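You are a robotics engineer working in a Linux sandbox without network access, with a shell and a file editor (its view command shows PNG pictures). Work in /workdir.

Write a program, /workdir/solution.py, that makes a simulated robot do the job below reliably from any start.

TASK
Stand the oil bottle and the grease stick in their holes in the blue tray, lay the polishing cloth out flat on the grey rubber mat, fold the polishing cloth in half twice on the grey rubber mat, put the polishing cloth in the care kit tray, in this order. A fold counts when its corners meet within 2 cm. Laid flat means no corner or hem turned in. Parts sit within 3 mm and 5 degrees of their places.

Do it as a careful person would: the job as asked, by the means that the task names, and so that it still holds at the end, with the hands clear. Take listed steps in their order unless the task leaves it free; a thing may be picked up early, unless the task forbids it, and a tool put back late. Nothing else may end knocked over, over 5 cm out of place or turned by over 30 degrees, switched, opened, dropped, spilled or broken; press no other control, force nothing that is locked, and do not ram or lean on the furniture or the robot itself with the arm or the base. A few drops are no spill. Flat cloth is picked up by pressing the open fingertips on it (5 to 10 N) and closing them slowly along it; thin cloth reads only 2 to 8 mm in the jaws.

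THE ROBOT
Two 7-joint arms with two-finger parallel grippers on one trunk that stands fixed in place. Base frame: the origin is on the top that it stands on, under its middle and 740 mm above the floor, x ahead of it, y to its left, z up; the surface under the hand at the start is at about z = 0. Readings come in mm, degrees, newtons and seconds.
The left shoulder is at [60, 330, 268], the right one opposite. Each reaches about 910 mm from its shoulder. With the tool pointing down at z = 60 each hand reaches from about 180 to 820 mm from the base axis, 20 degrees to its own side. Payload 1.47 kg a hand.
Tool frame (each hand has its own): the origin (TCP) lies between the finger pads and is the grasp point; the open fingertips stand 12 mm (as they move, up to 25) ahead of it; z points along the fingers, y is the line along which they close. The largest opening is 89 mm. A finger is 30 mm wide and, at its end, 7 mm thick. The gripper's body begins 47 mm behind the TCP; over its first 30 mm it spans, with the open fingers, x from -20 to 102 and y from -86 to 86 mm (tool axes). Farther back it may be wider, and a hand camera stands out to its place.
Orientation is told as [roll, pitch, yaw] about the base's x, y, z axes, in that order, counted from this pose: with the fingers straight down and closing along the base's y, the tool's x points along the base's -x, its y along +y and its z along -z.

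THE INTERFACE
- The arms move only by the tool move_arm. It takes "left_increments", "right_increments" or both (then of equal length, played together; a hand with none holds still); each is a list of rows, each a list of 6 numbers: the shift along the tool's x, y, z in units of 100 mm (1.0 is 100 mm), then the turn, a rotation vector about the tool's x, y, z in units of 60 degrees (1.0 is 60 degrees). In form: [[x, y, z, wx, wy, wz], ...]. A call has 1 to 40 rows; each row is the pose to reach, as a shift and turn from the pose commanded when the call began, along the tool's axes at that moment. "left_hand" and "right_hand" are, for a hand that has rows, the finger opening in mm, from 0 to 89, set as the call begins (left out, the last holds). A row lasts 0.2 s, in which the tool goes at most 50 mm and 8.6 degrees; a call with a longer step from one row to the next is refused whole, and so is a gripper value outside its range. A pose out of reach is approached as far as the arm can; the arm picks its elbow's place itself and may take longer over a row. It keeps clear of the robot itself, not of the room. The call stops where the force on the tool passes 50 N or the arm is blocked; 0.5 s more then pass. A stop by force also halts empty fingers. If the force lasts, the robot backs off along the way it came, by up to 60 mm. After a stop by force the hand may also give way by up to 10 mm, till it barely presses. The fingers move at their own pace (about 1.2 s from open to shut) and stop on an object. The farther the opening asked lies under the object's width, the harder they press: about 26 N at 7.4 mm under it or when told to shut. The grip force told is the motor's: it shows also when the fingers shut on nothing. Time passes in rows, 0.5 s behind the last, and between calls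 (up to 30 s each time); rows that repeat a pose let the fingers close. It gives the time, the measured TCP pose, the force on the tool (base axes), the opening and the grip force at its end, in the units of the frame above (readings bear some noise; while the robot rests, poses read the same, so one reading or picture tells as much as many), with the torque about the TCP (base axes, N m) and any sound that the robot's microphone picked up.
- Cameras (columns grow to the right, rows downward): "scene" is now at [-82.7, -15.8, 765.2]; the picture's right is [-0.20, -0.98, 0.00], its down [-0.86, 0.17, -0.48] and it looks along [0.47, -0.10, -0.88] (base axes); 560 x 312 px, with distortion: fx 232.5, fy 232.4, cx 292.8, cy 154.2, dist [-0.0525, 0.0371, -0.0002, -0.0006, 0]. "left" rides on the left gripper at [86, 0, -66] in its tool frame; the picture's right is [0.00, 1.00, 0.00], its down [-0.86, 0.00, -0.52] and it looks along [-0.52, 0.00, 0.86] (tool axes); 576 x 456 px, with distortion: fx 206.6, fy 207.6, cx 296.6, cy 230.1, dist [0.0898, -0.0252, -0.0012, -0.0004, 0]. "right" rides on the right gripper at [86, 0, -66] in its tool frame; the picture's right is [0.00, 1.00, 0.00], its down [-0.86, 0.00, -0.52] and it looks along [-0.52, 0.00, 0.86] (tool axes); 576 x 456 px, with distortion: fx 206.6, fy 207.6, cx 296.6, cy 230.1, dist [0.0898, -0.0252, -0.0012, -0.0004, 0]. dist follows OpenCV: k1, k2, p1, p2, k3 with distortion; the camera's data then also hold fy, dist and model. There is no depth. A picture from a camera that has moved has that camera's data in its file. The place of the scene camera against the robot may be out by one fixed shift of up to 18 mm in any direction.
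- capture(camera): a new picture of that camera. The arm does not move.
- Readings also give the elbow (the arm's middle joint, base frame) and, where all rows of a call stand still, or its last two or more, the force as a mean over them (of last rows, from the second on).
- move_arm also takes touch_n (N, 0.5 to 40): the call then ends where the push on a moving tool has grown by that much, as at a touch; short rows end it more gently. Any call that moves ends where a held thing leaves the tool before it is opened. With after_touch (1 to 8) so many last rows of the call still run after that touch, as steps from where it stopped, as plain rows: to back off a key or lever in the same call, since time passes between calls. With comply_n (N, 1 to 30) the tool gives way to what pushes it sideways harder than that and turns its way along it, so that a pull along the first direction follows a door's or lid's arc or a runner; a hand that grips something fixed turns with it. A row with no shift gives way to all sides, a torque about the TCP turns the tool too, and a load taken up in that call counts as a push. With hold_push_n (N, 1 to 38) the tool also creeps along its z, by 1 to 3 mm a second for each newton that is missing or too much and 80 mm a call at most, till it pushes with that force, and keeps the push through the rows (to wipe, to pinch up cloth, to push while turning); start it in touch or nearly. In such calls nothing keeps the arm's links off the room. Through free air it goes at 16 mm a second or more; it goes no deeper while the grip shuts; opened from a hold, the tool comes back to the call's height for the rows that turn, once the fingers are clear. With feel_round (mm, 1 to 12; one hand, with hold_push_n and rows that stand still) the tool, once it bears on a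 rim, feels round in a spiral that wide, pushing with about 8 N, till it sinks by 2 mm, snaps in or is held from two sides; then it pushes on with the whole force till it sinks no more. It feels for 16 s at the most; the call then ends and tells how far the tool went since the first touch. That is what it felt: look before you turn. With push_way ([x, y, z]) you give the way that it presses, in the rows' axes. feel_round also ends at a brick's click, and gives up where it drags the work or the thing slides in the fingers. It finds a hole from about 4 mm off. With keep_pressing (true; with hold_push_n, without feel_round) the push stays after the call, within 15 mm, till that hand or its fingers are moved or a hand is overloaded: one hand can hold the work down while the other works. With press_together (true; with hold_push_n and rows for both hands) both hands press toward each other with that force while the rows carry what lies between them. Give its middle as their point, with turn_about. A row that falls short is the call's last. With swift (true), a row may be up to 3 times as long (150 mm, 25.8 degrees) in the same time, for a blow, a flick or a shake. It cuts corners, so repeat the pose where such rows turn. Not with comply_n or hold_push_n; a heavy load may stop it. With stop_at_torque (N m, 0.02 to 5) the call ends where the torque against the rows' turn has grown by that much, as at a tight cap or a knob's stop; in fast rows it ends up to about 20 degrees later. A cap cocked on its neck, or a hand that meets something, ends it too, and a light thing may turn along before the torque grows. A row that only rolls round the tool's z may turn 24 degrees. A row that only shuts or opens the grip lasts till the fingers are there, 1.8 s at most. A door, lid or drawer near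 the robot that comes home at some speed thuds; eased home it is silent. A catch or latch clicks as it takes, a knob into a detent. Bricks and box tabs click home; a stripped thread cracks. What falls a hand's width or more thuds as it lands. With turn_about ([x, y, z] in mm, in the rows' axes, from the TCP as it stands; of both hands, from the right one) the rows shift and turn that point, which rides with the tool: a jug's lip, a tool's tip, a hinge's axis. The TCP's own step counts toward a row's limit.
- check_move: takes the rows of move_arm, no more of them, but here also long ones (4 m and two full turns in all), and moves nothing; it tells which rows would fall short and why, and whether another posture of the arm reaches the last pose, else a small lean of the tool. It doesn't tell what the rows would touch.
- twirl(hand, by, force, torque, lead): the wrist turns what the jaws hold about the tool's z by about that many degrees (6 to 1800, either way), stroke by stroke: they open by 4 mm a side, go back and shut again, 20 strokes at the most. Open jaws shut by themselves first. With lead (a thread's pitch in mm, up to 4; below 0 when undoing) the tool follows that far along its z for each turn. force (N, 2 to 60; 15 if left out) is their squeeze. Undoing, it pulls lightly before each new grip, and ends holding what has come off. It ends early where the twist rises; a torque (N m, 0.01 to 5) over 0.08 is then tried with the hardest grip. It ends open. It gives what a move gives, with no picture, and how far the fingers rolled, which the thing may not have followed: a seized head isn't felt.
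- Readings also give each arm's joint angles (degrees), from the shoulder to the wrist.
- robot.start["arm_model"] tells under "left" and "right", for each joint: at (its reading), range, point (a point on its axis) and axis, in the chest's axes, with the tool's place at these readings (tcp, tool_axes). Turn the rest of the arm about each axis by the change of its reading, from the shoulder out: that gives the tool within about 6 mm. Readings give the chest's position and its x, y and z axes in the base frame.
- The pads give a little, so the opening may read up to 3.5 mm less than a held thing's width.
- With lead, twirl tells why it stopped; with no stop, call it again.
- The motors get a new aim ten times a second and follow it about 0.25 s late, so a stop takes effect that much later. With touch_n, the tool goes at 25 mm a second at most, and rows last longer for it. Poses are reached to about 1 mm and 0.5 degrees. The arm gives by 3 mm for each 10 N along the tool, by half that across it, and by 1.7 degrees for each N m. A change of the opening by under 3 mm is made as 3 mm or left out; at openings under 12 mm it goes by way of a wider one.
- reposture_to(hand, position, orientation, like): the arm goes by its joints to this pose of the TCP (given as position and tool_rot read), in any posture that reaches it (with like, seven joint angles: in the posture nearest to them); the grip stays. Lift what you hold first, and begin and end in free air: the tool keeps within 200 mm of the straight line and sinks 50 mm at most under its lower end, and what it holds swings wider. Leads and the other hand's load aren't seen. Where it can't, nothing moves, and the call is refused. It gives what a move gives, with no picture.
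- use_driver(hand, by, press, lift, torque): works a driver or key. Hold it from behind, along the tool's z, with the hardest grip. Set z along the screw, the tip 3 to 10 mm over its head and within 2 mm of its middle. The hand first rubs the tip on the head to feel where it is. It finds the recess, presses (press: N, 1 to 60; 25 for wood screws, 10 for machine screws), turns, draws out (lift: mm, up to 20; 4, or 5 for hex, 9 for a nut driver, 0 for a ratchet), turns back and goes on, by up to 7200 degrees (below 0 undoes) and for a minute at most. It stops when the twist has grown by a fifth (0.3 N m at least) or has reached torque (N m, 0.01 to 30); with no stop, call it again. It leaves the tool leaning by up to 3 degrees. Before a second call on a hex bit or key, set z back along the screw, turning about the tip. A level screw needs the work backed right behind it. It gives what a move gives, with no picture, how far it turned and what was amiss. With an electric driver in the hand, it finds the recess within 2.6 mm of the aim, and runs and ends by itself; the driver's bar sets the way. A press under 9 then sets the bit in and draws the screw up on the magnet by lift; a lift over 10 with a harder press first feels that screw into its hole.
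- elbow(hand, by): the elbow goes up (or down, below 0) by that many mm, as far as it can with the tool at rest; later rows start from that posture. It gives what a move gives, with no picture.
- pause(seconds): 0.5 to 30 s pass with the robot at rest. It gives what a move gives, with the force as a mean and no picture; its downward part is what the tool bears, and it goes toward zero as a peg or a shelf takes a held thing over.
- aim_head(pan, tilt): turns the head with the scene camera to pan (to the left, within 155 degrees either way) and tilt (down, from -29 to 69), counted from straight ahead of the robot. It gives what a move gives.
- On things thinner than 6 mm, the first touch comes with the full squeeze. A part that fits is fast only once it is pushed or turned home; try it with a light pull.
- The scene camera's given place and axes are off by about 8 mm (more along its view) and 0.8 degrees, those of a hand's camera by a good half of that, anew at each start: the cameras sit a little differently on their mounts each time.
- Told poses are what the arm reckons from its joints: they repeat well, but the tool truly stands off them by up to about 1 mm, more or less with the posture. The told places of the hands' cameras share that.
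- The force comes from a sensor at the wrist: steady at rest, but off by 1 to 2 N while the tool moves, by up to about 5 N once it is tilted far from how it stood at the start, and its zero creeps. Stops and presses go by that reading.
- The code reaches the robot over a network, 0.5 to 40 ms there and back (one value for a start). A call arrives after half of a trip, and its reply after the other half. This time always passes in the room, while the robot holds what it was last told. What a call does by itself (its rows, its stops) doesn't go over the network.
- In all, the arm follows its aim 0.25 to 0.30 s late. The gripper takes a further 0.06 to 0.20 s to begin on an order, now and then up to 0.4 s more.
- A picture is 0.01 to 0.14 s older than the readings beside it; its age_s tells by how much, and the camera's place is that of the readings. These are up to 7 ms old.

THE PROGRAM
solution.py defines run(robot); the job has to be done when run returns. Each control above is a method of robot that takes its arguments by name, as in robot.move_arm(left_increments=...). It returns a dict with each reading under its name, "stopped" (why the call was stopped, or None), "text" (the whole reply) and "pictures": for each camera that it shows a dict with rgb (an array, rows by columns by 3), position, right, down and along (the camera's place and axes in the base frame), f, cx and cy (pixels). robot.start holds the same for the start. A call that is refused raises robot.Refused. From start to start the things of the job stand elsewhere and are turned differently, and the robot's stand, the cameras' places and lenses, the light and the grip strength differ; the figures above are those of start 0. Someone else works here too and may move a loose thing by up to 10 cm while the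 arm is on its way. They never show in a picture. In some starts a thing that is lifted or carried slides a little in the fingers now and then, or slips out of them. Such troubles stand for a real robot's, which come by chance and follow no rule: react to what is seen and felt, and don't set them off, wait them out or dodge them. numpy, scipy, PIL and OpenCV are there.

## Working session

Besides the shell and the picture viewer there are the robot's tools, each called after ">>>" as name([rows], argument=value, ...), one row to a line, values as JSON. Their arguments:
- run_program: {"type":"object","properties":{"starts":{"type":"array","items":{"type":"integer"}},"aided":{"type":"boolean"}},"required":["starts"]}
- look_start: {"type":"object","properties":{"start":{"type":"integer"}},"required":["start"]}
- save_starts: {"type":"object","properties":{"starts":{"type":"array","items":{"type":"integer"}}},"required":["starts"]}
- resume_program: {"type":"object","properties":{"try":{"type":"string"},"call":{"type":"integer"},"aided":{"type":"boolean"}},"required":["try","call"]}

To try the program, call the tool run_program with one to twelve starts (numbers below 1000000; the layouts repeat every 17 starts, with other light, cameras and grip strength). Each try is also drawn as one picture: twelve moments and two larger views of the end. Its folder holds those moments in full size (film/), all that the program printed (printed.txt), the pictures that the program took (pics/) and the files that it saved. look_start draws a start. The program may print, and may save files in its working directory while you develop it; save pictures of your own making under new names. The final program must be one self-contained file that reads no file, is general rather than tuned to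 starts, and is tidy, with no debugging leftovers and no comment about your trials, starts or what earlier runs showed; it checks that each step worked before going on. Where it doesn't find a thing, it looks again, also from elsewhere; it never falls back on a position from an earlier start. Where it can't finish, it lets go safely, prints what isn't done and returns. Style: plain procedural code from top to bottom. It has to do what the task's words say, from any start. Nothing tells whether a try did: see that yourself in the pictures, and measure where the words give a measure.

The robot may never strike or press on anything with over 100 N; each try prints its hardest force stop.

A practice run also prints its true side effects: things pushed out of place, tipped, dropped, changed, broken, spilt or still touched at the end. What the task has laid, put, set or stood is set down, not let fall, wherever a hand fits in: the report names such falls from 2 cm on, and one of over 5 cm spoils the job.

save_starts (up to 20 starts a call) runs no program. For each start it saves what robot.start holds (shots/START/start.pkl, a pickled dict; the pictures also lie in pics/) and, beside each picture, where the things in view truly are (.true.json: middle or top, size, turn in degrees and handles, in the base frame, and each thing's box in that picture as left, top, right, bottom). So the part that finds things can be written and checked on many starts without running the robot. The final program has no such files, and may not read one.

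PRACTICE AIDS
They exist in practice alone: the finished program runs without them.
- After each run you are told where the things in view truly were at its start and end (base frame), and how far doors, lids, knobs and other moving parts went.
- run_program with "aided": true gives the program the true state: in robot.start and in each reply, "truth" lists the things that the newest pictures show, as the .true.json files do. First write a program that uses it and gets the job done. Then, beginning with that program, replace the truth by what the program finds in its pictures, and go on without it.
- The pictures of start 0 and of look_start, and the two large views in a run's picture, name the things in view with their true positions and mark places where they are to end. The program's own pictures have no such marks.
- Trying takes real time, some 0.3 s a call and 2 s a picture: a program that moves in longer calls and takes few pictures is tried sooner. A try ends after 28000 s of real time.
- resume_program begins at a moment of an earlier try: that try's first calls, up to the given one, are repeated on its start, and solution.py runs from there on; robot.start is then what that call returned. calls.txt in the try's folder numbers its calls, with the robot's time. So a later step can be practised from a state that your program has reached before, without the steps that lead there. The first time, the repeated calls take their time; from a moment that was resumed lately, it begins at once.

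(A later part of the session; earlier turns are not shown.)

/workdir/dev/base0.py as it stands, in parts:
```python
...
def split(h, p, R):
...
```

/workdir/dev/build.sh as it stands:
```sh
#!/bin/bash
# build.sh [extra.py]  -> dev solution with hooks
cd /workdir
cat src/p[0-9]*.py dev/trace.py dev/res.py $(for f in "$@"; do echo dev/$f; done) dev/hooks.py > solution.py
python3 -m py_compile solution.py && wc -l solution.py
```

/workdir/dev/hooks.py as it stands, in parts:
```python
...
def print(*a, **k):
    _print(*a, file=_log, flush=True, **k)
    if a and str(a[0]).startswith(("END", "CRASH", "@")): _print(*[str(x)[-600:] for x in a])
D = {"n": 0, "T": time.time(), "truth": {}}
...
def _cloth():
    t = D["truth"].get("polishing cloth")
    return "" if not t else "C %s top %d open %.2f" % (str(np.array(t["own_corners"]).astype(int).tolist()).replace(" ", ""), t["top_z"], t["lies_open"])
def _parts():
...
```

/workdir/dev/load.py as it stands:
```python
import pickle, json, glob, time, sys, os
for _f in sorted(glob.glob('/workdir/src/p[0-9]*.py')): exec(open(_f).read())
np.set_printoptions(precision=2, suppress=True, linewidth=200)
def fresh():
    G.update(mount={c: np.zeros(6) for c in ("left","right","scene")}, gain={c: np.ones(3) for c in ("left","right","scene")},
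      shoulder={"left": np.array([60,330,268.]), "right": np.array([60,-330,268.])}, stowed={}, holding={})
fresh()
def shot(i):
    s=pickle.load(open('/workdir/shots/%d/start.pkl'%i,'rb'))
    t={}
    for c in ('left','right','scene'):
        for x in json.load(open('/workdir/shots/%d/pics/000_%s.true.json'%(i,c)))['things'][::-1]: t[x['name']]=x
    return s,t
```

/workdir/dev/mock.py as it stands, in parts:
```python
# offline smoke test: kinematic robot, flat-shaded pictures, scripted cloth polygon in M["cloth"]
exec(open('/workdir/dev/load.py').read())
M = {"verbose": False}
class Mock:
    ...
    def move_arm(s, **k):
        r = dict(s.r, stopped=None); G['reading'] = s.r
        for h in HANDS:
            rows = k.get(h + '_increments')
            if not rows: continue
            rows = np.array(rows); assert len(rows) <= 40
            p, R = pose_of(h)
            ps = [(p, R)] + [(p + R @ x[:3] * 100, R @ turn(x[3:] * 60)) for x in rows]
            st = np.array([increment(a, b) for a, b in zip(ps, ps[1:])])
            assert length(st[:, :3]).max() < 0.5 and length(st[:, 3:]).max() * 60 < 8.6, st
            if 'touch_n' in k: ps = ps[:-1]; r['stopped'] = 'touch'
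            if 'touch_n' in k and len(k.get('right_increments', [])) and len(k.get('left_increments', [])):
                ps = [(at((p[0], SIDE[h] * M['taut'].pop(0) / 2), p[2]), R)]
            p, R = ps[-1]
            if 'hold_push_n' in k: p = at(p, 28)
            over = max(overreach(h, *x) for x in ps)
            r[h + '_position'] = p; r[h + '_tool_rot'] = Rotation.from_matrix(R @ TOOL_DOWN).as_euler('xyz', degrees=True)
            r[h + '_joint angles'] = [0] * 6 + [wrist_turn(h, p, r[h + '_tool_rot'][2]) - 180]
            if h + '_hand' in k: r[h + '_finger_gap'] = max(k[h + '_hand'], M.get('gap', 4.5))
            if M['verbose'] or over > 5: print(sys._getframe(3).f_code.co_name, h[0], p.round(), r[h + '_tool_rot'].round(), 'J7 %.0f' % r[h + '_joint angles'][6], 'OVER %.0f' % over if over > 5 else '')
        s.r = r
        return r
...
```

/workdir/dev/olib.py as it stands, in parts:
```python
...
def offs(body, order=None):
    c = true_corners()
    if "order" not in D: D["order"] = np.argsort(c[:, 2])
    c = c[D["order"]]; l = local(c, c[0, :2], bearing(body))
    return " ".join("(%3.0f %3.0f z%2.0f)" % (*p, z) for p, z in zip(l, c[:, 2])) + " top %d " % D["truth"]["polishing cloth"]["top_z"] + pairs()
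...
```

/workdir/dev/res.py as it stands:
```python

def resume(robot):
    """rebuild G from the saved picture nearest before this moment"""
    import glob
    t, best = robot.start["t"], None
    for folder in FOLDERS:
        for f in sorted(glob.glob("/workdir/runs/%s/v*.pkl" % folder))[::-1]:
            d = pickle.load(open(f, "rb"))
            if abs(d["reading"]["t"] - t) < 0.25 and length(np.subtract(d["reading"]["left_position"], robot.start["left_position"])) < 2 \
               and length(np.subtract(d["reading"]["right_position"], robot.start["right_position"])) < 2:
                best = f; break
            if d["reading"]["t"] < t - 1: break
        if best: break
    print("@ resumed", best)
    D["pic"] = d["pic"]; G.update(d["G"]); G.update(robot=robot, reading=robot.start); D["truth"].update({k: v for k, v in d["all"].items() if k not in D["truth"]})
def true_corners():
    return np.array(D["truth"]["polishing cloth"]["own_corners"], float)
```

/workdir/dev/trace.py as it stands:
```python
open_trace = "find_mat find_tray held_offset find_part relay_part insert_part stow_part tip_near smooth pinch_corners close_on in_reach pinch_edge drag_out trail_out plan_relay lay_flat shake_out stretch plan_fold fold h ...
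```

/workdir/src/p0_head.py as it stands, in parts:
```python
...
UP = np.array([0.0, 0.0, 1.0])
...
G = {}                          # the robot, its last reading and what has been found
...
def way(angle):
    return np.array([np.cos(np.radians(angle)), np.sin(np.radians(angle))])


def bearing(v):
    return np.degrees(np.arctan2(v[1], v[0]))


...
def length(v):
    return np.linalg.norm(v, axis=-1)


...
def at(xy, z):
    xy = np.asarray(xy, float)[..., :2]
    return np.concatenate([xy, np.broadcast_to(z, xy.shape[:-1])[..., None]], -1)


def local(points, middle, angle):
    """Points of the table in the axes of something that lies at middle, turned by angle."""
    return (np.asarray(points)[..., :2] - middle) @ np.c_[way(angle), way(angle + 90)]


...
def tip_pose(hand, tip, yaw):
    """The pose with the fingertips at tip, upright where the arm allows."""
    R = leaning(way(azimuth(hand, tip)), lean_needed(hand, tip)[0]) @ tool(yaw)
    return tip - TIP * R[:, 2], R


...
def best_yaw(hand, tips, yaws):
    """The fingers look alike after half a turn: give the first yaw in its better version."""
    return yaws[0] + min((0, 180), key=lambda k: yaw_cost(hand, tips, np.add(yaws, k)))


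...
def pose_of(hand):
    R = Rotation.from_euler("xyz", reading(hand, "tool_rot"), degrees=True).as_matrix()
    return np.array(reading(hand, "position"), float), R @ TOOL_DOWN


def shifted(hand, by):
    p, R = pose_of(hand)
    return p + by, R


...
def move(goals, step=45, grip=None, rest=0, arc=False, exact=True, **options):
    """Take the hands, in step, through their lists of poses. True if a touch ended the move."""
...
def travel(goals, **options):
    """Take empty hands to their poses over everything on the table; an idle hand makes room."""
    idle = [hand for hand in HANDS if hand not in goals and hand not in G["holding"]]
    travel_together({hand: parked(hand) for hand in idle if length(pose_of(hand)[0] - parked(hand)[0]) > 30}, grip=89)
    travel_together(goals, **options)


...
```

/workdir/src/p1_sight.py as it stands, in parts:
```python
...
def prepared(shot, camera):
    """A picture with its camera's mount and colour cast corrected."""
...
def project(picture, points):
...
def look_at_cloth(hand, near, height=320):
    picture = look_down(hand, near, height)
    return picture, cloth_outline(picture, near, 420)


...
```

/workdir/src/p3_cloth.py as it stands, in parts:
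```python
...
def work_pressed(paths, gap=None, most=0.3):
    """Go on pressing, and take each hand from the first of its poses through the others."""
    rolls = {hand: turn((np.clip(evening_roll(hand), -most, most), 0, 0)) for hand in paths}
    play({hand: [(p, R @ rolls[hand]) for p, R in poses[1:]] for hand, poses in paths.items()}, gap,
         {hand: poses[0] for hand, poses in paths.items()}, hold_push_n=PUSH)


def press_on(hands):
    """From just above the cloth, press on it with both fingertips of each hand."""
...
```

```bash
cd /workdir; for s in 6 9 0 10; do echo == $s; awk '/^# FOLD1/{f=1} f{print} /^# FOLD2/{exit}' runs/082_start$s/log.txt | grep -vE "travel|PIC|in_reach|edge_middle|plan_fold|^>> fold" | sed -E 's/move_arm<//; s/ +/ /g; s/ open.*//; s/\(cpu.*//; s/F\[[^]]*\]//g; s/shift_pressed<//' | cut -c1-200 | awk '!/press_on/' ; done | head -90
```

```text
== 6
# FOLD1 ( 0 0 z 4) ( 4 2 z 5) max 4 | ( 0 0 z 4) ( 6 2 z10) max 8 t413 C [[366,-136,10],[449,189,5],[453,190,4],[372,-136,4]] top 18
 [ 530.7 -178.6]
 [ 614.2 151. ]
 [ 444.9 193.9]], <(1003, 2)>, [-1. 0.3]) -> ([403.5 29. ], [ 1. -0.2]) 
 [ 530.7 -178.6]
 [ 614.2 151. ]
 [ 444.9 193.9]], <(1003, 2)>, [ 1. -0.3]) -> ([565.6 -12. ], [-1. 0.2]) 
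 446.4 hover_over | l [409.4 28. 69.4] [ 0 -20 -14]  g45.6/0 | r [555. -9.5 67.6] [ 0 -8 166]  g45.9/0 C [[366,-136,10],[449,189,5],[453,190,4],[372,-136,4]] top 18
>> hem_ahead (left, ([403.5 29. ], [ 1. -0.2], 20, 0), 46) -> 1.75 
 448.3 press_down | l [413.6 25.8 32.8] [ 0 0 -14]  g45.6/0 | r [546.2 -6. 35.7] [ 0 -8 166]  g45.9/0 C [[366,-136,10],[449,189,5],[453,190,4],[372,-136,4]] top 18
 452.4 shift_pressed | l [422.4 22.8 28.9] [ 0 0 -15]  g45.9/1 | r [545.6 -5.4 29.2] [ 0 -8 166]  g46.8/2 C [[366,-135,10],[448,185,6],[453,189,4],[373,-136,4]] top 17
>> hem_ahead (left, ([409. 27.6], [ 1. -0.2], 0, 0), 46) -> -1.38 
 453.4 shift_pressed | l [423.3 22. 28.8] [ 0 0 -15]  g45.9/1 | r [545.6 -5.4 29.2] [ 0 -8 166]  g46.8/2 C [[366,-134,10],[448,184,6],[453,189,4],[373,-136,4]] top 17
 455.0 shift_pressed | l [415.9 24.2 31.3] [ 0 -20 -14]  g46.5/2 | r [545.6 -5.4 29.2] [ 0 -8 166]  g46.8/2 C [[366,-134,10],[448,184,6],[453,189,4],[373,-136,4]] top 17
 456.0 shift_pressed | l [416.1 23.5 32.6] [ 0 -20 -15]  g34.4/2 | r [546.1 -3. 30.1] [ 0 -8 166]  g35.6/2 C [[371,-131,13],[447,182,6],[453,189,4],[373,-136,4]] top 16
 458.1 shift_pressed | l [416.3 23.7 33.4] [ 0 -20 -14]  g22.1/2 | r [546.9 -3.3 30.7] [ 0 -8 166]  g25.2/3 C [[374,-126,11],[446,177,6],[452,188,4],[377,-133,4]] top 18
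 459.1 shift_pressed | l [416. 22.8 33.3] [ 0 -20 -15]  g12.9/2 | r [546.9 -3.2 30.7] [ 0 -8 166]  g12.3/5 C [[379,-124,11],[448,174,6],[453,186,4],[382,-133,4]] top 20
 460.6 shift_pressed | l [417. 24.7 32.8] [ 0 -20 -14]  g2.5/6 | r [546.3 -4.5 30.7] [ 0 -8 166]  g2.5/27 C [[378,-117,12],[449,172,6],[455,185,4],[383,-132,7]] top 22
 461.6 take_up | l [416.7 26. 42.2] [ 0 -20 -14]  g2.5/6 | r [543.9 -5.7 37.4] [ 0 -8 166]  g2.5/28 C [[377,-117,11],[449,172,6],[455,185,4],[383,-132,5]] top 31
 465.6 lay_down | l [ 297.5 -156.5 206.2] [-21 -19 -23]  g2.5/6 | r [ 413.2 -218.9 204. ] [ 20 -7 147]  g2.5/28 C [[286,-172,36],[296,-163,32],[360,-131,4],[387,-192,1]] top 195
 469.4 lay_down | l [417.3 47.3 48.8] [-21 -19 -23]  g2.5/7 | r [531.6 -15.9 46.7] [ 20 -7 147]  g2.5/28 C [[336,-88,9],[333,-76,4],[355,-144,4],[401,-192,4]] top 39
 471.2 release | l [417.2 47.2 48.8] [-21 -19 -23]  g36.4/0 | r [531.4 -16.9 46.6] [ 20 -7 147]  g35.6/0 C [[335,-90,8],[333,-76,4],[355,-144,4],[401,-193,4]] top 39
 472.3 lay_down | l [410.1 69.4 93.6] [-21 -19 -23]  g36.4/0 | r [545.9 -5.5 94.2] [ 20 -7 147]  g35.6/0 C [[335,-90,8],[333,-76,4],[355,-144,4],[401,-193,4]] top 40
# FOLD2 ( 0 0 z 4) ( 48 53 z 4) ( 67 117 z 4) ( 11 9 z 8) max 135 t472 C [[335,-90,8],[333,-76,4],[355,-144,4],[401,-193,4]] top 40
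== 9
# FOLD1 ( 0 0 z 9) ( 10 -6 z11) max 11 | ( 0 0 z 4) ( -2 2 z 4) max 3 t767 C [[595,166,11],[304,-2,4],[303,-5,4],[595,155,9]] top 16
 [ 383.8 -151.8]
 [ 682.7 16.2]
 [ 597.1 168.5]], <(1013, 2)>, [-0.5 0.9]) -> ([448.1 83.6], [ 0.5 -0.9]) 
 [ 383.8 -151.8]
 [ 682.7 16.2]
 [ 597.1 168.5]], <(1013, 2)>, [ 0.5 -0.9]) -> ([529.6 -61.4], [-0.5 0.9]) 
 803.8 hover_over | l [450.4 78.7 68.2] [ 0 -20 -60]  g46.3/0 | r [523.7 -51.3 67.8] [ 0 -8 119]  g45.5/0 C [[595,166,11],[304,-2,4],[303,-5,4],[595,155,9]] top 16
>> hem_ahead (left, ([448.1 83.6], [ 0.5 -0.9], 20, 0), 46) -> 1.50 
 805.7 press_down | l [453.6 74.6 33.7] [ 0 0 -61]  g46.3/0 | r [519.8 -43.3 34.8] [ 0 -8 119]  g45.5/0 C [[595,166,11],[304,-2,4],[303,-5,4],[595,155,9]] top 16
 811.4 shift_pressed | l [460.2 66.3 29.2] [ 0 0 -61]  g43.9/1 | r [520.8 -42.4 29.8] [ 0 -8 119]  g46.3/2 C [[590,165,11],[309,1,5],[303,-5,4],[595,155,10]] top 16
>> hem_ahead (left, ([450.8 78.8], [ 0.5 -0.9], 0, 0), 46) -> -3.25 
 812.5 shift_pressed | l [460.2 66.3 29.1] [ 0 0 -61]  g43.9/1 | r [520.8 -42.4 29.8] [ 0 -8 119]  g46.3/2 C [[590,165,11],[309,1,5],[303,-5,4],[595,155,10]] top 16
 814.1 shift_pressed | l [456.7 72.4 31.7] [ 0 -20 -61]  g44.5/2 | r [520.8 -42.4 29.8] [ 0 -8 119]  g46.3/2 C [[590,165,11],[309,1,6],[303,-5,4],[595,155,10]] top 18
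 815.0 shift_pressed | l [457.4 72.9 32.7] [ 0 -20 -61]  g35.6/4 | r [521.5 -42.3 31.4] [ 0 -8 119]  g34.8/4 C [[591,163,11],[312,1,6],[304,-3,4],[595,155,10]] top 19
 816.0 shift_pressed | l [456. 71.7 33.3] [ 0 -20 -61]  g23.9/4 | r [520.9 -42.4 31.7] [ 1 -8 119]  g23.7/3 C [[589,156,9],[316,1,6],[307,-2,4],[595,152,10]] top 29
 817.0 shift_pressed | l [457.6 73.1 33.3] [ 0 -20 -61]  g11.7/1 | r [520.8 -42. 32. ] [ 1 -8 119]  g12.5/4 C [[587,153,8],[322,2,6],[308,-2,4],[596,150,11]] top 27
 818.5 shift_pressed | l [457.1 72.9 32.5] [ 0 -20 -61]  g2.9/6 | r [520.8 -42.5 31.6] [ 1 -8 119]  g3.9/9 C [[581,153,10],[324,3,6],[308,-2,4],[596,150,11]] top 26
 819.5 take_up | l [453.9 73.5 40.5] [ 0 -20 -60]  g2.9/5 | r [519.3 -42.4 40.6] [ 1 -8 119]  g2.3/4 C [[581,152,10],[324,3,6],[308,-2,4],[596,149,11]] top 34
 823.5 lay_down | l [315.3 28.3 205.3] [-21 -18 -68]  g2.9/6 | r [346.7 -98.1 204.3] [ 20 -7 102]  g2.3/5 C [[323,33,29],[286,15,36],[414,-53,4],[424,-46,9]] top 198
 827.3 lay_down | l [542.4 87.7 48.3] [-21 -19 -68]  g2.9/6 | r [574.2 -36.7 47.2] [ 20 -8 102]  g2.3/5 C [[392,50,12],[392,45,11],[414,-53,4],[432,-49,4]] top 60
 829.1 release | l [542.4 87.6 48.3] [-21 -19 -68]  g35.6/0 | r [574.2 -36.6 47.3] [ 20 -8 102]  g35.6/0 C [[392,49,12],[392,45,12],[414,-53,4],[432,-49,4]] top 53
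 830.1 lay_down | l [553.1 108.2 91.9] [-21 -19 -68]  g35.6/0 | r [592.2 -38.6 93.3] [ 20 -8 102]  g35.6/0 C [[392,49,12],[392,45,12],[414,-53,4],[432,-49,4]] top 54
# FOLD2 ( 0 0 z 4) ( 18 -1 z 4) ( 14 -101 z12) ( 13 -105 z12) max 106 t830 C [[392,49,12],[392,45,12],[414,-53,4],[432,-49,4]] top 54
== 0
# FOLD1 ( 0 0 z 4) ( 7 -4 z 5) max 9 | ( 0 0 z 4) ( 2 -9 z20) max 18 t446 C [[449,191,5],[455,185,4],[371,-142,4],[371,-133,20]] top 20
 [ 530.2 -181.2]
 [ 615.9 149.9]
 [ 446.9 193.6]], <(1006, 2)>, [-1. 0.3]) -> ([404.2 28.1], [ 1. -0.3]) 
 [ 530.2 -181.2]
 [ 615.9 149.9]
 [ 446.9 193.6]], <(1006, 2)>, [ 1. -0.3]) -> ([569.5 -14.7], [-1. 0.3]) 
 478.2 hover_over | l [410.6 25.7 69.1] [ 0 -20 -14]  g45.7/0 | r [557.6 -12.6 66.9] [ 0 -8 165]  g45.7/0 C [[449,191,5],[455,185,4],[371,-142,4],[371,-133,20]] top 20
>> hem_ahead (left, ([404.2 28.1], [ 1. -0.3], 20, 0), 46) -> 1.25 
 480.1 press_down | l [413.7 26.1 33.3] [ 0 0 -14]  g45.7/0 | r [550.1 -9.2 35.7] [ 0 -8 165]  g45.7/0 C [[449,191,5],[455,185,4],[371,-142,4],[371,-133,20]] top 20
 485.2 shift_pressed | l [423.6 22.4 28.1] [ 0 0 -15]  g46.4/1 | r [549.7 -8.7 29.6] [ 0 -8 166]  g46.4/1 C [[449,188,5],[455,185,4],[371,-142,4],[373,-130,21]] top 21
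>> hem_ahead (left, ([409.3 26.7], [ 1. -0.3], 0, 0), 46) -> 1.25 
 486.2 shift_pressed | l [427.1 21.1 28.4] [ 0 0 -15]  g46.1/0 | r [549.9 -8.2 29.5] [ 1 -8 165]  g46.8/3 C [[448,187,5],[455,185,4],[371,-142,4],[372,-129,20]] top 20
 487.8 shift_pressed | l [420.7 22.7 30.6] [ 0 -20 -15]  g46.8/2 | r [550. -8.1 29.5] [ 1 -8 165]  g46.8/3 C [[448,186,5],[455,185,4],[371,-142,4],[373,-129,20]] top 20
 489.4 shift_pressed | l [420.3 21.4 32. ] [ 0 -20 -15]  g34.9/4 | r [550.4 -5.8 30.9] [ 0 -7 166]  g33.5/2 C [[444,182,4],[451,182,4],[371,-142,4],[377,-129,21]] top 21
 490.7 shift_pressed | l [420.3 22.6 32.8] [ 0 -20 -14]  g23.0/2 | r [551.1 -6.5 31.4] [ 0 -7 166]  g25.6/4 C [[442,176,4],[448,178,4],[371,-137,4],[378,-124,21]] top 31
 492.2 shift_pressed | l [421.2 23.1 32.8] [ 0 -20 -15]  g12.2/1 | r [551.1 -7.8 31.7] [ 1 -7 165]  g13.7/8 C [[445,174,5],[449,176,4],[368,-121,4],[375,-107,20]] top 26
 493.8 shift_pressed | l [421.5 23.6 32.3] [ 1 -20 -14]  g3.2/11 | r [551.1 -10.3 31.8] [ 1 -7 165]  g7.2/14 C [[443,171,5],[448,175,4],[366,-115,4],[374,-100,20]] top 23
 494.8 take_up | l [419.3 24.8 41. ] [ 1 -20 -15]  g3.2/11 | r [548.3 -8.3 38.8] [ 1 -8 165]  g7.2/14 C [[443,171,4],[448,175,4],[366,-115,4],[373,-100,19]] top 28
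 498.8 lay_down | l [ 300.2 -155.8 206. ] [-21 -19 -23]  g3.2/11 | r [ 415.5 -224.3 205.3] [ 20 -7 147]  g7.2/13 C [[281,-149,34],[282,-149,29],[295,-170,31],[272,-188,70]] top 197
 502.6 lay_down | l [418.3 46.1 47.5] [-22 -19 -23]  g3.2/11 | r [532.1 -19.7 48.3] [ 20 -7 147]  g7.2/14 C [[324,-64,5],[318,-71,6],[332,-82,8],[343,-67,24]] top 40
 504.3 release | l [418.3 46. 47.5] [-22 -19 -23]  g36.0/0 | r [532.3 -19.8 48.5] [ 20 -8 147]  g36.0/0 C [[324,-64,5],[318,-72,6],[332,-82,8],[343,-67,23]] top 32
 505.5 lay_down | l [411.4 69.1 91.6] [-22 -19 -23]  g36.0/0 | r [546.7 -8.1 95.2] [ 20 -8 147]  g36.0/0 C [[324,-64,5],[318,-72,6],[332,-82,8],[342,-68,22]] top 26
# FOLD2 ( 0 0 z 5) ( 10 -1 z 6) ( 12 16 z 8) ( -6 18 z22) max 29 t506 C [[324,-64,5],[318,-72,6],[332,-82,8],[342,-68,22]] top 26
== 10
# FOLD1 ( 0 0 z 6) ( 7 11 z10) max 14 | ( 0 0 z 4) ( -3 -12 z18) max 19 t362 C [[304,-4,4],[598,157,10],[611,156,6],[316,0,18]] top 26
 [ 385.1 -154.2]
 [ 688.1 12.3]
 [ 603. 167.1]], <(1004, 2)>, [-0.5 0.9]) -> ([451.7 83.4], [ 0.5 -0.9]) 
 [ 385.1 -154.2]
 [ 688.1 12.3]
 [ 603. 167.1]], <(1004, 2)>, [ 0.5 -0.9]) -> ([532. -62.7], [-0.5 0.9]) 
 393.7 hover_over | l [455. 78.3 68.9] [ 0 -20 -61]  g45.9/0 | r [526.3 -52.8 67.1] [ 0 -8 119]  g45.9/0 C [[304,-4,4],[598,157,10],[611,156,6],[316,0,18]] top 26
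>> hem_ahead (left, ([451.7 83.4], [ 0.5 -0.9], 20, 0), 46) -> -0.62 
 395.6 press_down | l [455.6 76. 34.3] [ 0 0 -61]  g45.9/0 | r [522.1 -45.2 35.2] [ 0 -8 119]  g45.9/0 C [[304,-4,4],[598,157,10],[611,156,6],[316,0,18]] top 26
 400.6 shift_pressed | l [462.1 68.1 29. ] [ 0 0 -61]  g46.2/1 | r [523.5 -43.4 29.8] [ 0 -8 119]  g46.6/2 C [[304,-4,4],[598,156,10],[610,156,7],[319,1,17]] top 26
>> hem_ahead (left, ([453.4 80.4], [ 0.5 -0.9], 0, 0), 46) -> -4.38 
 401.7 shift_pressed | l [462.1 68.2 29. ] [ 0 0 -61]  g46.2/1 | r [523.5 -43.4 29.8] [ 0 -8 119]  g46.6/2 C [[304,-4,4],[598,156,10],[610,156,7],[319,1,17]] top 26
 403.3 shift_pressed | l [459.5 76.4 30.5] [ 0 -20 -61]  g47.4/3 | r [523.5 -43.4 29.8] [ 0 -8 119]  g46.6/2 C [[304,-4,4],[598,157,10],[610,156,6],[319,2,17]] top 26
```

```bash
cd /workdir; cat dev/m2.py dev/m3.py | head -70; cat dev/olib.py dev/o1.py dev/n3.py; ls runs/055_start4 | head -40
```

```text
FOLDERS = ["051_start4"]
def run(robot):
    global FRAME, VERBOSE
    resume(robot)
    N, R, L, F = [near_true(p) for p in np.array([(265, 12), (496, -232), (506, 247), (732, 4)], float)]
    body = fold1_ridge((N + L) / 2, (R + F) / 2)
    picture, outline = find_cloth()
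    O, M = np.mean(spine_of(outline, -body), 0), np.mean(spine_of(outline, body), 0)
    along = unit(O - M); facing = bearing(along) + 90; FRAME = ((O + M) / 2, facing)
    print("@ strip", O, M, rel()); VERBOSE = True
    spine, loose = {"right": (O - 18 * along, bearing(-along))}, {"left": (M + 22 * along, bearing(along))}
    travel({h: ridge_pose(h, *g, 70, 45) for h, g in {**spine, **loose}.items()}, grip=70, rest=1)
    G["holding"]["left"] = 0
    ridge_pinch(spine, (70, 58, 46, 34, 22, 11, 0), 8, 10); capture("left"); capture("right")
    for up in (20, 20):
        move({"right": [shifted("right", up * UP)]}, rest=1); print("@ up", rel()); capture("left")
    ridge_pinch(loose, (70, 58, 46, 34, 22, 11, 0), 8, 10); capture("left")
    print("@ pinched", gaps_now(HANDS))
    middle = hem_between(*map(fingertips, HANDS))[0]
    body = way(facing); end = G["mat"][0] - 70 * body
    move({h: [shifted(h, (80 - fingertips(h)[2]) * UP)] for h in HANDS})
    carry_hem([at(middle, 175)], rest=2); print("@ hanging", rel()); capture("left"); capture("right")
    carry_hem(way_along([(190, 170)], end, body), rest=1)
    carry_hem(way_along([(160, 130), (25, 48), (0, 28)], end, body), rest=1)
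    release(HANDS, 45); print("@ FOLD2", rel(), pairs())
    find_cloth()
FOLDERS = ["055_start4"]
def run(robot):
    resume(robot)
    O, M, along, facing = strip_frame(way(45))
    travel({"left": ridge_pose("left", M + 15 * along, bearing(along), 89, 60)}, grip=89); G["holding"]["left"] = 0
    edge_pinch("right", O - 2 * along, bearing(-along), (50, 38, 26, 13, 0), 6, 12); capture("left"); capture("right")
    print("@", gaps_now(HANDS))
    for up in (40, 30, 30):
        move({"right": [shifted("right", up * UP)]}, rest=1, step=15); print("@ up", rel()); capture("left")
    G["holding"].pop("left"); travel({})
    tip = fingertips("right"); yaw = bearing(-along)
    def pose(p, pitch):
        R = leaning(way(yaw), pitch) @ tool(yaw); return p - TIP * R[:, 2], R
    move({"right": [pose(at(tip, 250) - at(40 * along, 0), -15)]}, step=20, rest=2); print("@ hanging", rel()); capture("scene"); capture("right")
    body = way(facing); end = G["mat"][0] - 70 * body + 60 * along
    move({"right": [pose(at(end + s * body - l * along, z), pitch) for s, l, z, pitch in ((190, 100, 245, -15), (160, 80, 180, -10), (25, 10, 48, 5), (0, 0, 28, 10))]}, step=25, rest=1)
    release(["right"], 45); print("@ FOLD2", rel(), pairs())
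    G["cloth"] = G["mat"][0]; find_cloth()
def pairs():
    c = true_corners(); return "pairs %.0f" % max(length(c[i] - c[j]) for i in range(4) for j in range(i))
def offs(body, order=None):
    c = true_corners()
    if "order" not in D: D["order"] = np.argsort(c[:, 2])
    c = c[D["order"]]; l = local(c, c[0, :2], bearing(body))
    return " ".join("(%3.0f %3.0f z%2.0f)" % (*p, z) for p, z in zip(l, c[:, 2])) + " top %d " % D["truth"]["polishing cloth"]["top_z"] + pairs()
def try_stow(profile, lift, end=58, wipe=0):
    picture = prepared(D["pic"], "left"); outline = cloth_outline(picture, G["cloth"], 420); box = box_of(outline)
    edge, inward = edge_middle(box, outline, -G["body"]); print("@ mat ", offs(inward))
    entry = way_into_bay()
    tips = [at(edge + 20 * inward, lift), *way_along(profile, bay_middle() + end * entry, -entry)]
    turns = np.r_[0, np.full(len(profile), wrap(bearing(-entry) - bearing(inward)))]
    grips = {"left": (edge, inward, best_yaw("left", tips, bearing(inward) + 90 + turns))}
    hover_for_pinch(grips)
    close_on(grips, {"left": capture("left")}, 16, 4 * LAYER, PINCH_FOLDED); print("@ grip", offs(inward), reading("left", "finger_gap"))
    poses = poses_along("left", tips, yaw_now("left") + turns)
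    move({"left": poses[:2]}, step=20, rest=1); print("@ gate", offs(-entry))
    move({"left": poses[2:]}, step=20, rest=1); print("@ end ", offs(-entry))
    release(["left"], 45)
    move({"left": [shifted("left", 70 * UP)]}); print("@ free", offs(-entry), local(true_corners(), bay_middle(), bearing(entry))[:, 0])
    G["cloth"] = bay_middle(); look_at_cloth("left", G["cloth"], 200)
    if wipe:
        corner = true_corners()[:, :2].mean(0); mid = bay_middle(); side = np.sign((corner - mid) @ way(bearing(entry) + 90)) * way(bearing(entry) + 90)
        spot = at(corner + 70 * entry - 35 * side, 12); yaw = yaw_now("left")
        travel({"left": tip_pose("left", spot + 50 * UP, yaw)}, grip=20)
        move({"left": [tip_pose("left", spot + 10 * UP, yaw)]}, rest=2); press_on(["left"])
        p, R = pose_of("left")
        work_pressed({"left": [(p - at(k * wipe / 3 * entry, 0), R) for k in (0, 1, 2, 3, 3)]})
        move({"left": [shifted("left", 70 * UP)]}); print("@ wipe", offs(-entry)); look_at_cloth("left", G["cloth"], 200)
def try_wipe(by, back=60, inside=30, gap=20, across=False):
    body = G["body"]; corner = true_corners()[:, :2].mean(0)
    side = np.sign((corner - G["cloth"]) @ way(bearing(body) + 90)) * way(bearing(body) + 90)
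    spot = at(corner - back * body - inside * side, 14); yaw = best_yaw("left", [spot], [bearing(body) + (0 if across else 90)])
    print("@ before", offs(body))
    travel({"left": tip_pose("left", spot + 40 * UP, yaw)}, grip=gap)
    move({"left": [tip_pose("left", spot + 8 * UP, yaw)]}, rest=2); press_on(["left"]); print("@ pressed", offs(body))
    for k in range(2):
        p, R = pose_of("left")
        work_pressed({"left": [(p + at(k * by / 4 * body, 0), R) for k in (0, 1, 2, 2)]}); print("@ wiping", offs(body), np.round(reading("left", "contact_force")))
    move({"left": [shifted("left", 50 * UP)]}); print("@ wiped", offs(body))
    G["survey"] = G["survey"]; D["pic"] = G["robot"].capture(camera="left")["pictures"]["left"]
    look_at_cloth("left", G["cloth"]); D["pic"] = G["robot"].capture(camera="left")["pictures"]["left"]
FOLDERS = ["076_start4"]
def run(robot):
    resume(robot); try_stow([(215, 56), (150, 56), (70, 46), (20, 32), (0, 22)], 40)
FOLDERS = ["069_start4"]
def pairs():
    c = true_corners(); return "pairs " + " ".join("%.0f" % v for v in sorted(length(c[i] - c[j]) for i in range(4) for j in range(i))[:6])
def spread(body):
    c = true_corners(); l = local(c, c[:, :2].mean(0), bearing(body))
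    return " ".join("(%3.0f %3.0f z%2.0f)" % (*p, z) for p, z in zip(l, c[:, 2])) + " top %d " % D["truth"]["polishing cloth"]["top_z"] + pairs()
def run(robot):
    resume(robot)
    fold(2); print("@ fold2", spread(G["body"]))
    stow_cloth(); print("@ tray", spread(way(45)), _cloth())
    find_cloth()
calls.txt
film
film.png
log.txt
pics
printed.txt
solution.py
v001_l_look_at_cloth-find_cloth.pkl
v002_l_.pkl
v003_r_.pkl
v004_l_.pkl
v005_l_.pkl
v006_l_.pkl
v007_l_.pkl
v008_r_.pkl
v009_r_look_at_cloth-find_cloth.pkl
```

```bash
cd /workdir
cat > dev/q1.py <<'E'
FOLDERS = ["076_start4"]
def wipe(spot, by, along, gap=20, push=9):
    global PUSH
    PUSH = push
    spot = at(spot, 14); yaw = best_yaw("left", [spot], [bearing(along) + 90])
    travel({"left": tip_pose("left", spot + 40 * UP, yaw)}, grip=gap)
    move({"left": [tip_pose("left", spot + 8 * UP, yaw)]}, rest=2); press_on(["left"])
    p, R = pose_of("left")
    work_pressed({"left": [(p + at(k * by / 4, 0), R) for k in (0, 1, 2, 3, 4, 4)]})
    move({"left": [shifted("left", 50 * UP)]})
def run(robot):
    resume(robot)
    body = G["body"]; corner = true_corners()[:, :2].mean(0)
    across = way(bearing(body) + 90); side = np.sign((corner - G["cloth"]) @ across) * across
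    print("@ side", side @ across, "before", offs(body)); c0 = true_corners()[D["order"][0]]
    def tell(w): print("@", w, offs(body), "bottom moved", local(true_corners()[D["order"][0]], c0[:2], bearing(body)))
    wipe(corner - 35 * body - 135 * side, 16 * side, body); tell("spine edge, to hems 16"); look_at_cloth("left", G["cloth"], 170)
    wipe(corner - 35 * body - 120 * side, -28 * side, body); tell("spine edge, outward 28"); look_at_cloth("left", G["cloth"], 170)
    wipe(corner - 35 * body - 50 * side, 14 * side, body); tell("near hems, to hems 14"); look_at_cloth("left", G["cloth"], 170)
E
dev/build.sh olib.py q1.py
```

```text
1864 solution.py
```

>>> resume_program(try="076_start4", call=192, aided=true)

```text
start 4: the program ran to its end; ended at 381 s after 27 calls; force stops 0; side effects: none; picture: runs/083_start4/film.png
truly, at the start (base frame, mm): rail oil bottle middle [424.0, -268.0, 47.0], turned 171.0 degrees; grease stick middle [254.0, -351.0, 32.0], turned 160.0 degrees; polishing cloth middle [185.0, -189.0, 21.0], its own corners [[85.0, -235.0, 1.0], [143.0, -126.0, 1.0], [287.0, -209.0, 1.0], [263.0, -322.0, 1.0]], 32% lying open; grey rubber mat top [491.0, 4.0, 3.0], turned 45.0 degrees; care kit tray top [767.0, 223.0, 4.0], turned 45.0 degrees
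truly, at the end (base frame, mm): rail oil bottle middle [616.0, 278.0, 53.0], turned -119.0 degrees; grease stick middle [712.0, 374.0, 38.0], turned -105.0 degrees; polishing cloth middle [483.0, 2.0, 7.0], its own corners [[410.0, 79.0, 4.0], [404.0, 81.0, 6.0], [393.0, 79.0, 10.0], [406.0, 78.0, 15.0]], 27% lying open; grey rubber mat top [491.0, 4.0, 3.0], turned 45.0 degrees; care kit tray top [767.0, 223.0, 4.0], turned 45.0 degrees; care kit tray middle [746.0, 244.0, 15.0], turned 45.0 degrees
@ resumed /workdir/runs/076_start4/v005_l_look_at_cloth-find_cloth-lying.pkl
@ side -1.0 before (  0   0 z 4) (  5  -3 z 8) ( 11  -7 z10) ( -4  -3 z14) top 36 pairs 16
@ spine edge, to hems 16 (  0   0 z 4) (  5  -3 z 8) ( 10  -9 z10) ( -7  -9 z15) top 34 pairs 18 bottom moved [0. 0.]
@ spine edge, outward 28 (  0   0 z 4) (  6  -1 z10) ( 16   6 z 9) (  4  13 z14) top 22 pairs 18 bottom moved [0. 0.]
@ near hems, to hems 14 (  0   0 z 4) (  6  -2 z 6) ( 17  -0 z10) (  4   1 z15) top 22 pairs 18 bottom moved [0. 0.]
END C [[410,79,4],[404,81,6],[393,79,10],[406,78,15]] top 22 open 0.27 r [616 278  53] t0 g [712 374  38] t0 real 89
```

```bash
cd /workdir; ls runs/083_start4/*.pkl; python3 - <<'E'
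import pickle,cv2,numpy as np,glob
fs=sorted(glob.glob('/workdir/runs/083_start4/v*.pkl'))
ims=[cv2.resize(pickle.load(open(f,'rb'))['pic']['rgb'][20:330,130:460,::-1],None,fx=1.5,fy=1.5,interpolation=cv2.INTER_CUBIC) for f in fs]
cv2.imwrite('/workdir/tmp/a.png',np.hstack(ims))
E
```

```text
runs/083_start4/v001_l_look_at_cloth.pkl
runs/083_start4/v002_l_look_at_cloth.pkl
runs/083_start4/v003_l_look_at_cloth.pkl
```

View /workdir/tmp/a.png

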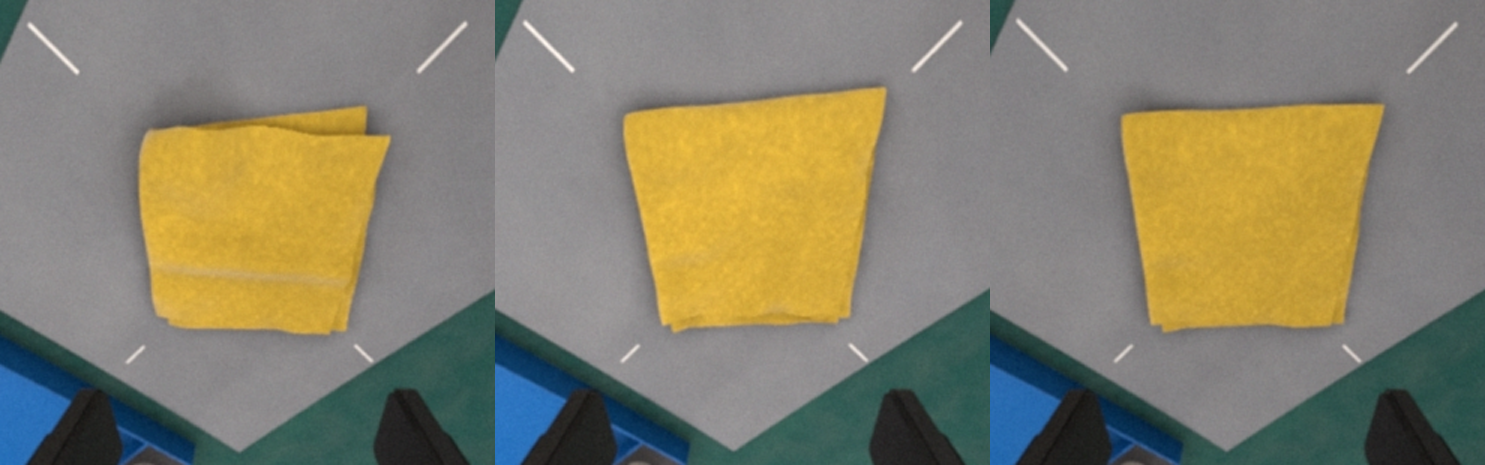

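```bash
cd /workdir; python3 - <<'E'
import pickle,cv2,numpy as np,glob,os
exec(open('/workdir/dev/load.py').read())
fs=sorted(glob.glob('/workdir/runs/082_start*/v*peek*.pkl'))
ims=[]
for f in fs:
    d=pickle.load(open(f,'rb')); G.update(d['G']); pic=prepared(d['pic'],d['cam'])
    t=[x for x in d['truth'] if x['name']=='polishing cloth'][0]
    c=np.array(t['own_corners'],float); p=np.array(d['reading'][d['cam']+'_position'])
    c=c[length(c[:,:2]-p[:2])<110]
    if not len(c): continue
    rc=project(pic,c).T; m=rc.mean(0).round().astype(int)
    im=cv2.getRectSubPix(np.ascontiguousarray(d['pic']['rgb'][...,::-1]),(120,120),(float(m[1]),float(m[0])))
    im=cv2.resize(im,None,fx=2,fy=2,interpolation=cv2.INTER_CUBIC)
    for q in rc: cv2.circle(im,tuple(np.int32((q-m+59.5)[::-1]*2+0.5).tolist()),2,(255,0,0),-1)
    lab=f.split('/')[-2][9:]+' f%s'%d['G']['folds']; cv2.putText(im,lab,(3,14),0,0.5,(255,255,255),1); ims.append(im)
print(len(ims))
while len(ims)%6: ims.append(np.zeros_like(ims[0]))
cv2.imwrite('/workdir/tmp/a.png',np.vstack([np.hstack(ims[k:k+6]) for k in range(0,len(ims),6)]))
E
```

```text
22
```

View /workdir/tmp/a.png

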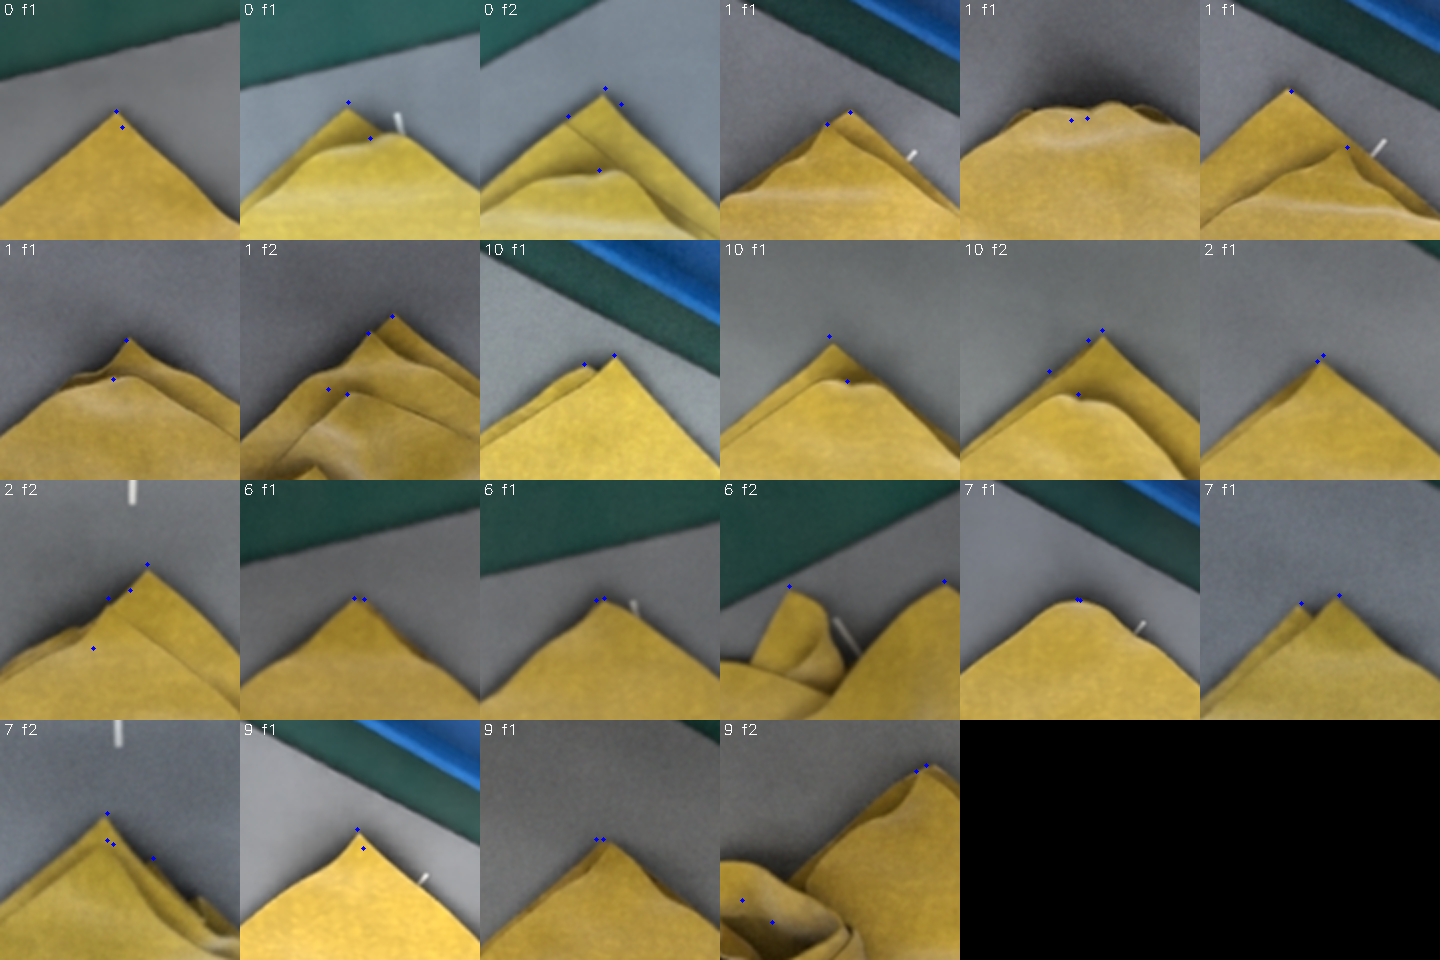

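```bash
cd /workdir; fs=$(for s in 0 1 2 3 6 7 8 9; do awk '/^# (shaken|relaid)/{f=1} f&&/PIC.*look_at_cloth/{print $2; f=0}' runs/082_start$s/log.txt | head -4 | sed "s#^#runs/082_start$s/#; s#\$#.pkl#"; done); echo $fs | wc -w; python3 dev/tv2.py 6 270 2.2 $fs
```

```text
21
```

View /workdir/tmp/a.png

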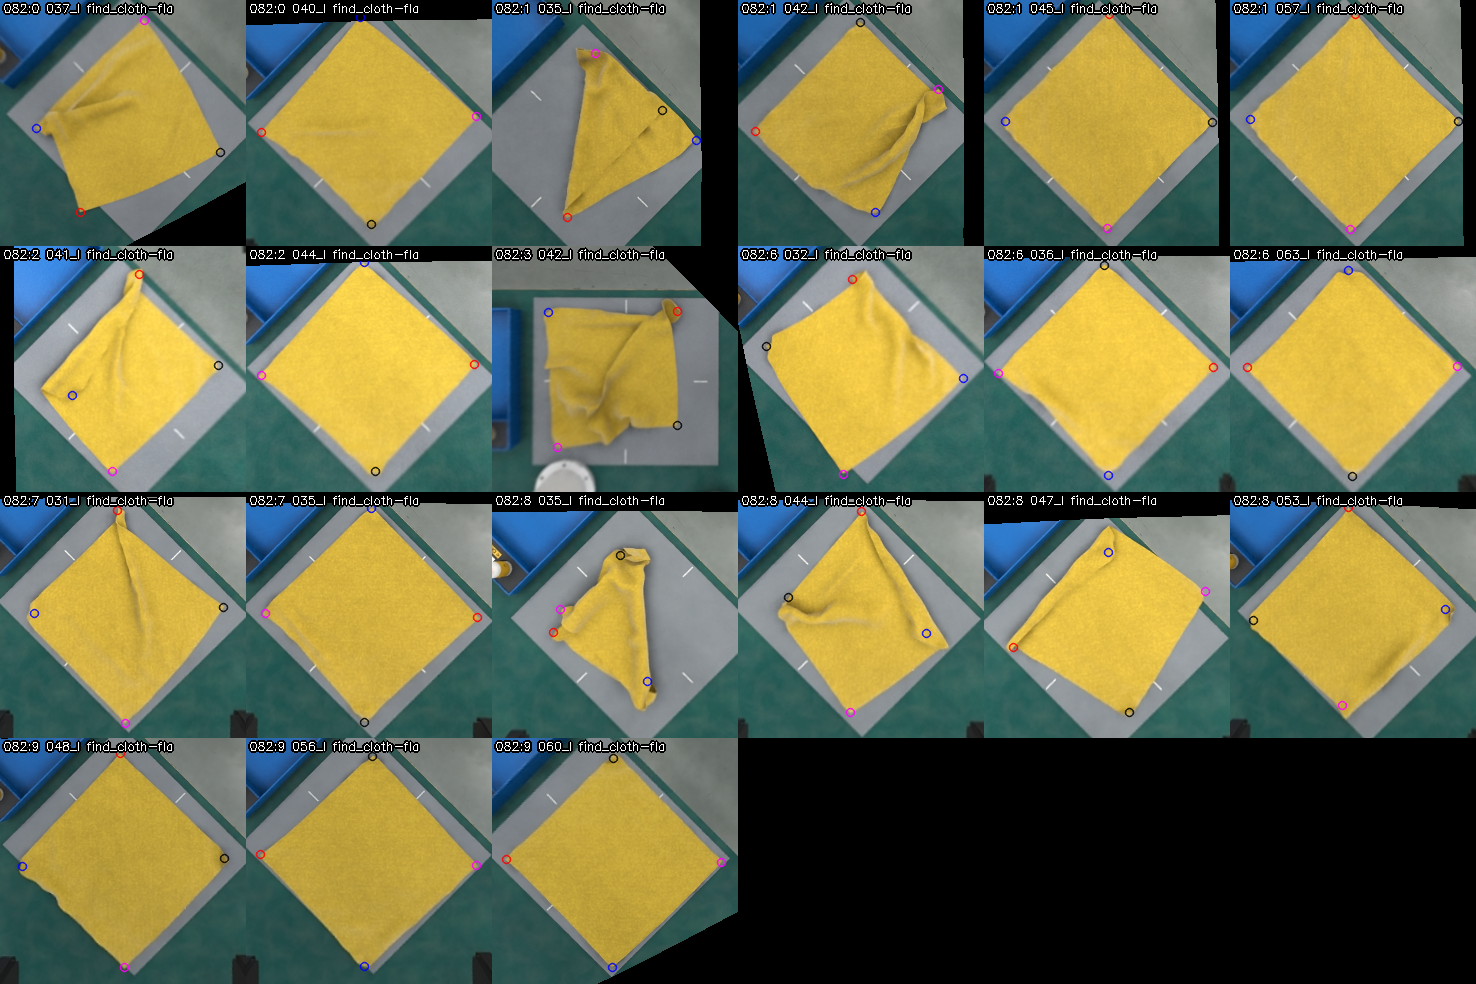

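```bash
cd /workdir; grep -E "^@" runs/055_start4/log.txt | cut -c1-200; grep -E "^@" runs/056_start4/log.txt | cut -c1-200; python3 - <<'E'
import pickle,cv2,numpy as np,glob
fs=sorted(glob.glob('/workdir/runs/055_start4/v*.pkl'))[1:6]+sorted(glob.glob('/workdir/runs/056_start4/v*.pkl'))[1:6]
print([f[-22:] for f in fs])
ims=[]
for f in fs:
    im=np.ascontiguousarray(pickle.load(open(f,'rb'))['pic']['rgb'][110:400,150:440,::-1]); cv2.putText(im,f.split('/')[-2][:3]+f.split('/')[-1][:6],(3,14),0,0.5,(255,255,255),1); ims.append(im)
cv2.imwrite('/workdir/tmp/a.png',np.vstack([np.hstack(ims[:5]),np.hstack(ims[5:])]))
E
```

```text
@ resumed /workdir/runs/051_start4/v032_l_look_at_cloth-find_cloth-flatt.pkl
@ FOLD1 ( 68 172 z 5) ( 61 -162 z11) ( 57 -169 z 7) ( 62 167 z 4) top 20 pairs 8 8 329 334 336 341
@ strip [422.3 -62.5] [548.4  54.8] (-171  86 z 5) (163  80 z11) (170  77 z 7) (-166  80 z 4) top 20
@ gap 58 (-170  83 z 5) (163  78 z13) (170  77 z 7) (-166  80 z 4) top 22
@ gap 46 (-168  78 z 5) (159  73 z13) (170  74 z 7) (-166  79 z 4) top 23
@ gap 34 (-165  75 z 6) (155  70 z13) (169  70 z 7) (-166  77 z 4) top 29
@ gap 22 (-161  72 z 6) (153  65 z13) (169  65 z 7) (-167  74 z 4) top 32
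@ gap 11 (-159  70 z 7) (151  60 z13) (167  60 z 7) (-166  72 z 4) top 42
@ gap 0 (-156  64 z 7) (151  59 z13) (167  59 z 7) (-166  66 z 4) top 38
@ up (-152  62 z 7) (148  56 z13) (165  57 z 7) (-163  65 z 4) top 47
@ up (-149  57 z 7) (145  53 z13) (162  54 z 7) (-158  60 z 4) top 65
@ gap 58 (-140  64 z 7) (141  56 z12) (162  54 z 7) (-158  60 z 4) top 65
@ gap 46 (-134  68 z 6) (138  57 z12) (160  54 z 6) (-158  60 z 4) top 65
@ gap 34 (-128  72 z 5) (132  60 z12) (156  57 z 6) (-158  60 z 4) top 65
@ gap 22 (-122  75 z 4) (127  63 z12) (156  57 z 6) (-158  60 z 4) top 65
@ gap 11 (-120  76 z 4) (120  67 z13) (156  57 z 6) (-157  60 z 4) top 65
@ gap 0 (-117  77 z 4) (114  70 z12) (153  58 z 6) (-152  62 z 4) top 65
@ pinched [3.6, 8.0]
@ hanging (-18  86 z63) ( 22  73 z66) ( 16  58 z22) (-15  61 z24) top 219
@ FOLD2 ( 17  99 z 5) ( 31  96 z13) ( 73  84 z 7) ( 59  80 z 4) top 54 pairs 15 16 34 44 46 58
@ resumed /workdir/runs/055_start4/v001_l_look_at_cloth-find_cloth.pkl
@ strip [423.1 -62.1] [548.6  54.6] (-171  86 z 5) (163  80 z11) (169  76 z 7) (-166  80 z 4) top 20
@ gap 38 (-170  84 z 5) (162  78 z13) (169  76 z 7) (-166  80 z 4) top 21
@ gap 26 (-170  81 z 5) (161  72 z13) (169  73 z 7) (-166  80 z 4) top 17
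@ gap 13 (-169  74 z 5) (161  65 z12) (168  65 z 7) (-166  76 z 4) top 20
@ gap 0 (-166  71 z 6) (161  60 z12) (168  60 z 7) (-166  74 z 4) top 24
@ [88.7, 2.1]
@ up (-160  67 z 6) (155  57 z13) (167  59 z 8) (-164  70 z 4) top 56
@ up (-150  59 z 6) (144  48 z13) (158  49 z 7) (-156  61 z 4) top 86
@ up (-139  45 z 6) (131  33 z13) (145  34 z 7) (-146  47 z 4) top 115
@ hanging (-27  23 z41) ( 38  -5 z48) ( 20 -46 z25) (-28  10 z36) top 259
['055_start4/v002_l_.pkl', '055_start4/v003_r_.pkl', '055_start4/v004_l_.pkl', '055_start4/v005_l_.pkl', '055_start4/v006_l_.pkl', '056_start4/v002_l_.pkl', '056_start4/v003_r_.pkl', '056_start4/v004_l_.pkl', '056_start4/v005_l_.pkl', '056_start4/v006_l_.pkl']
```

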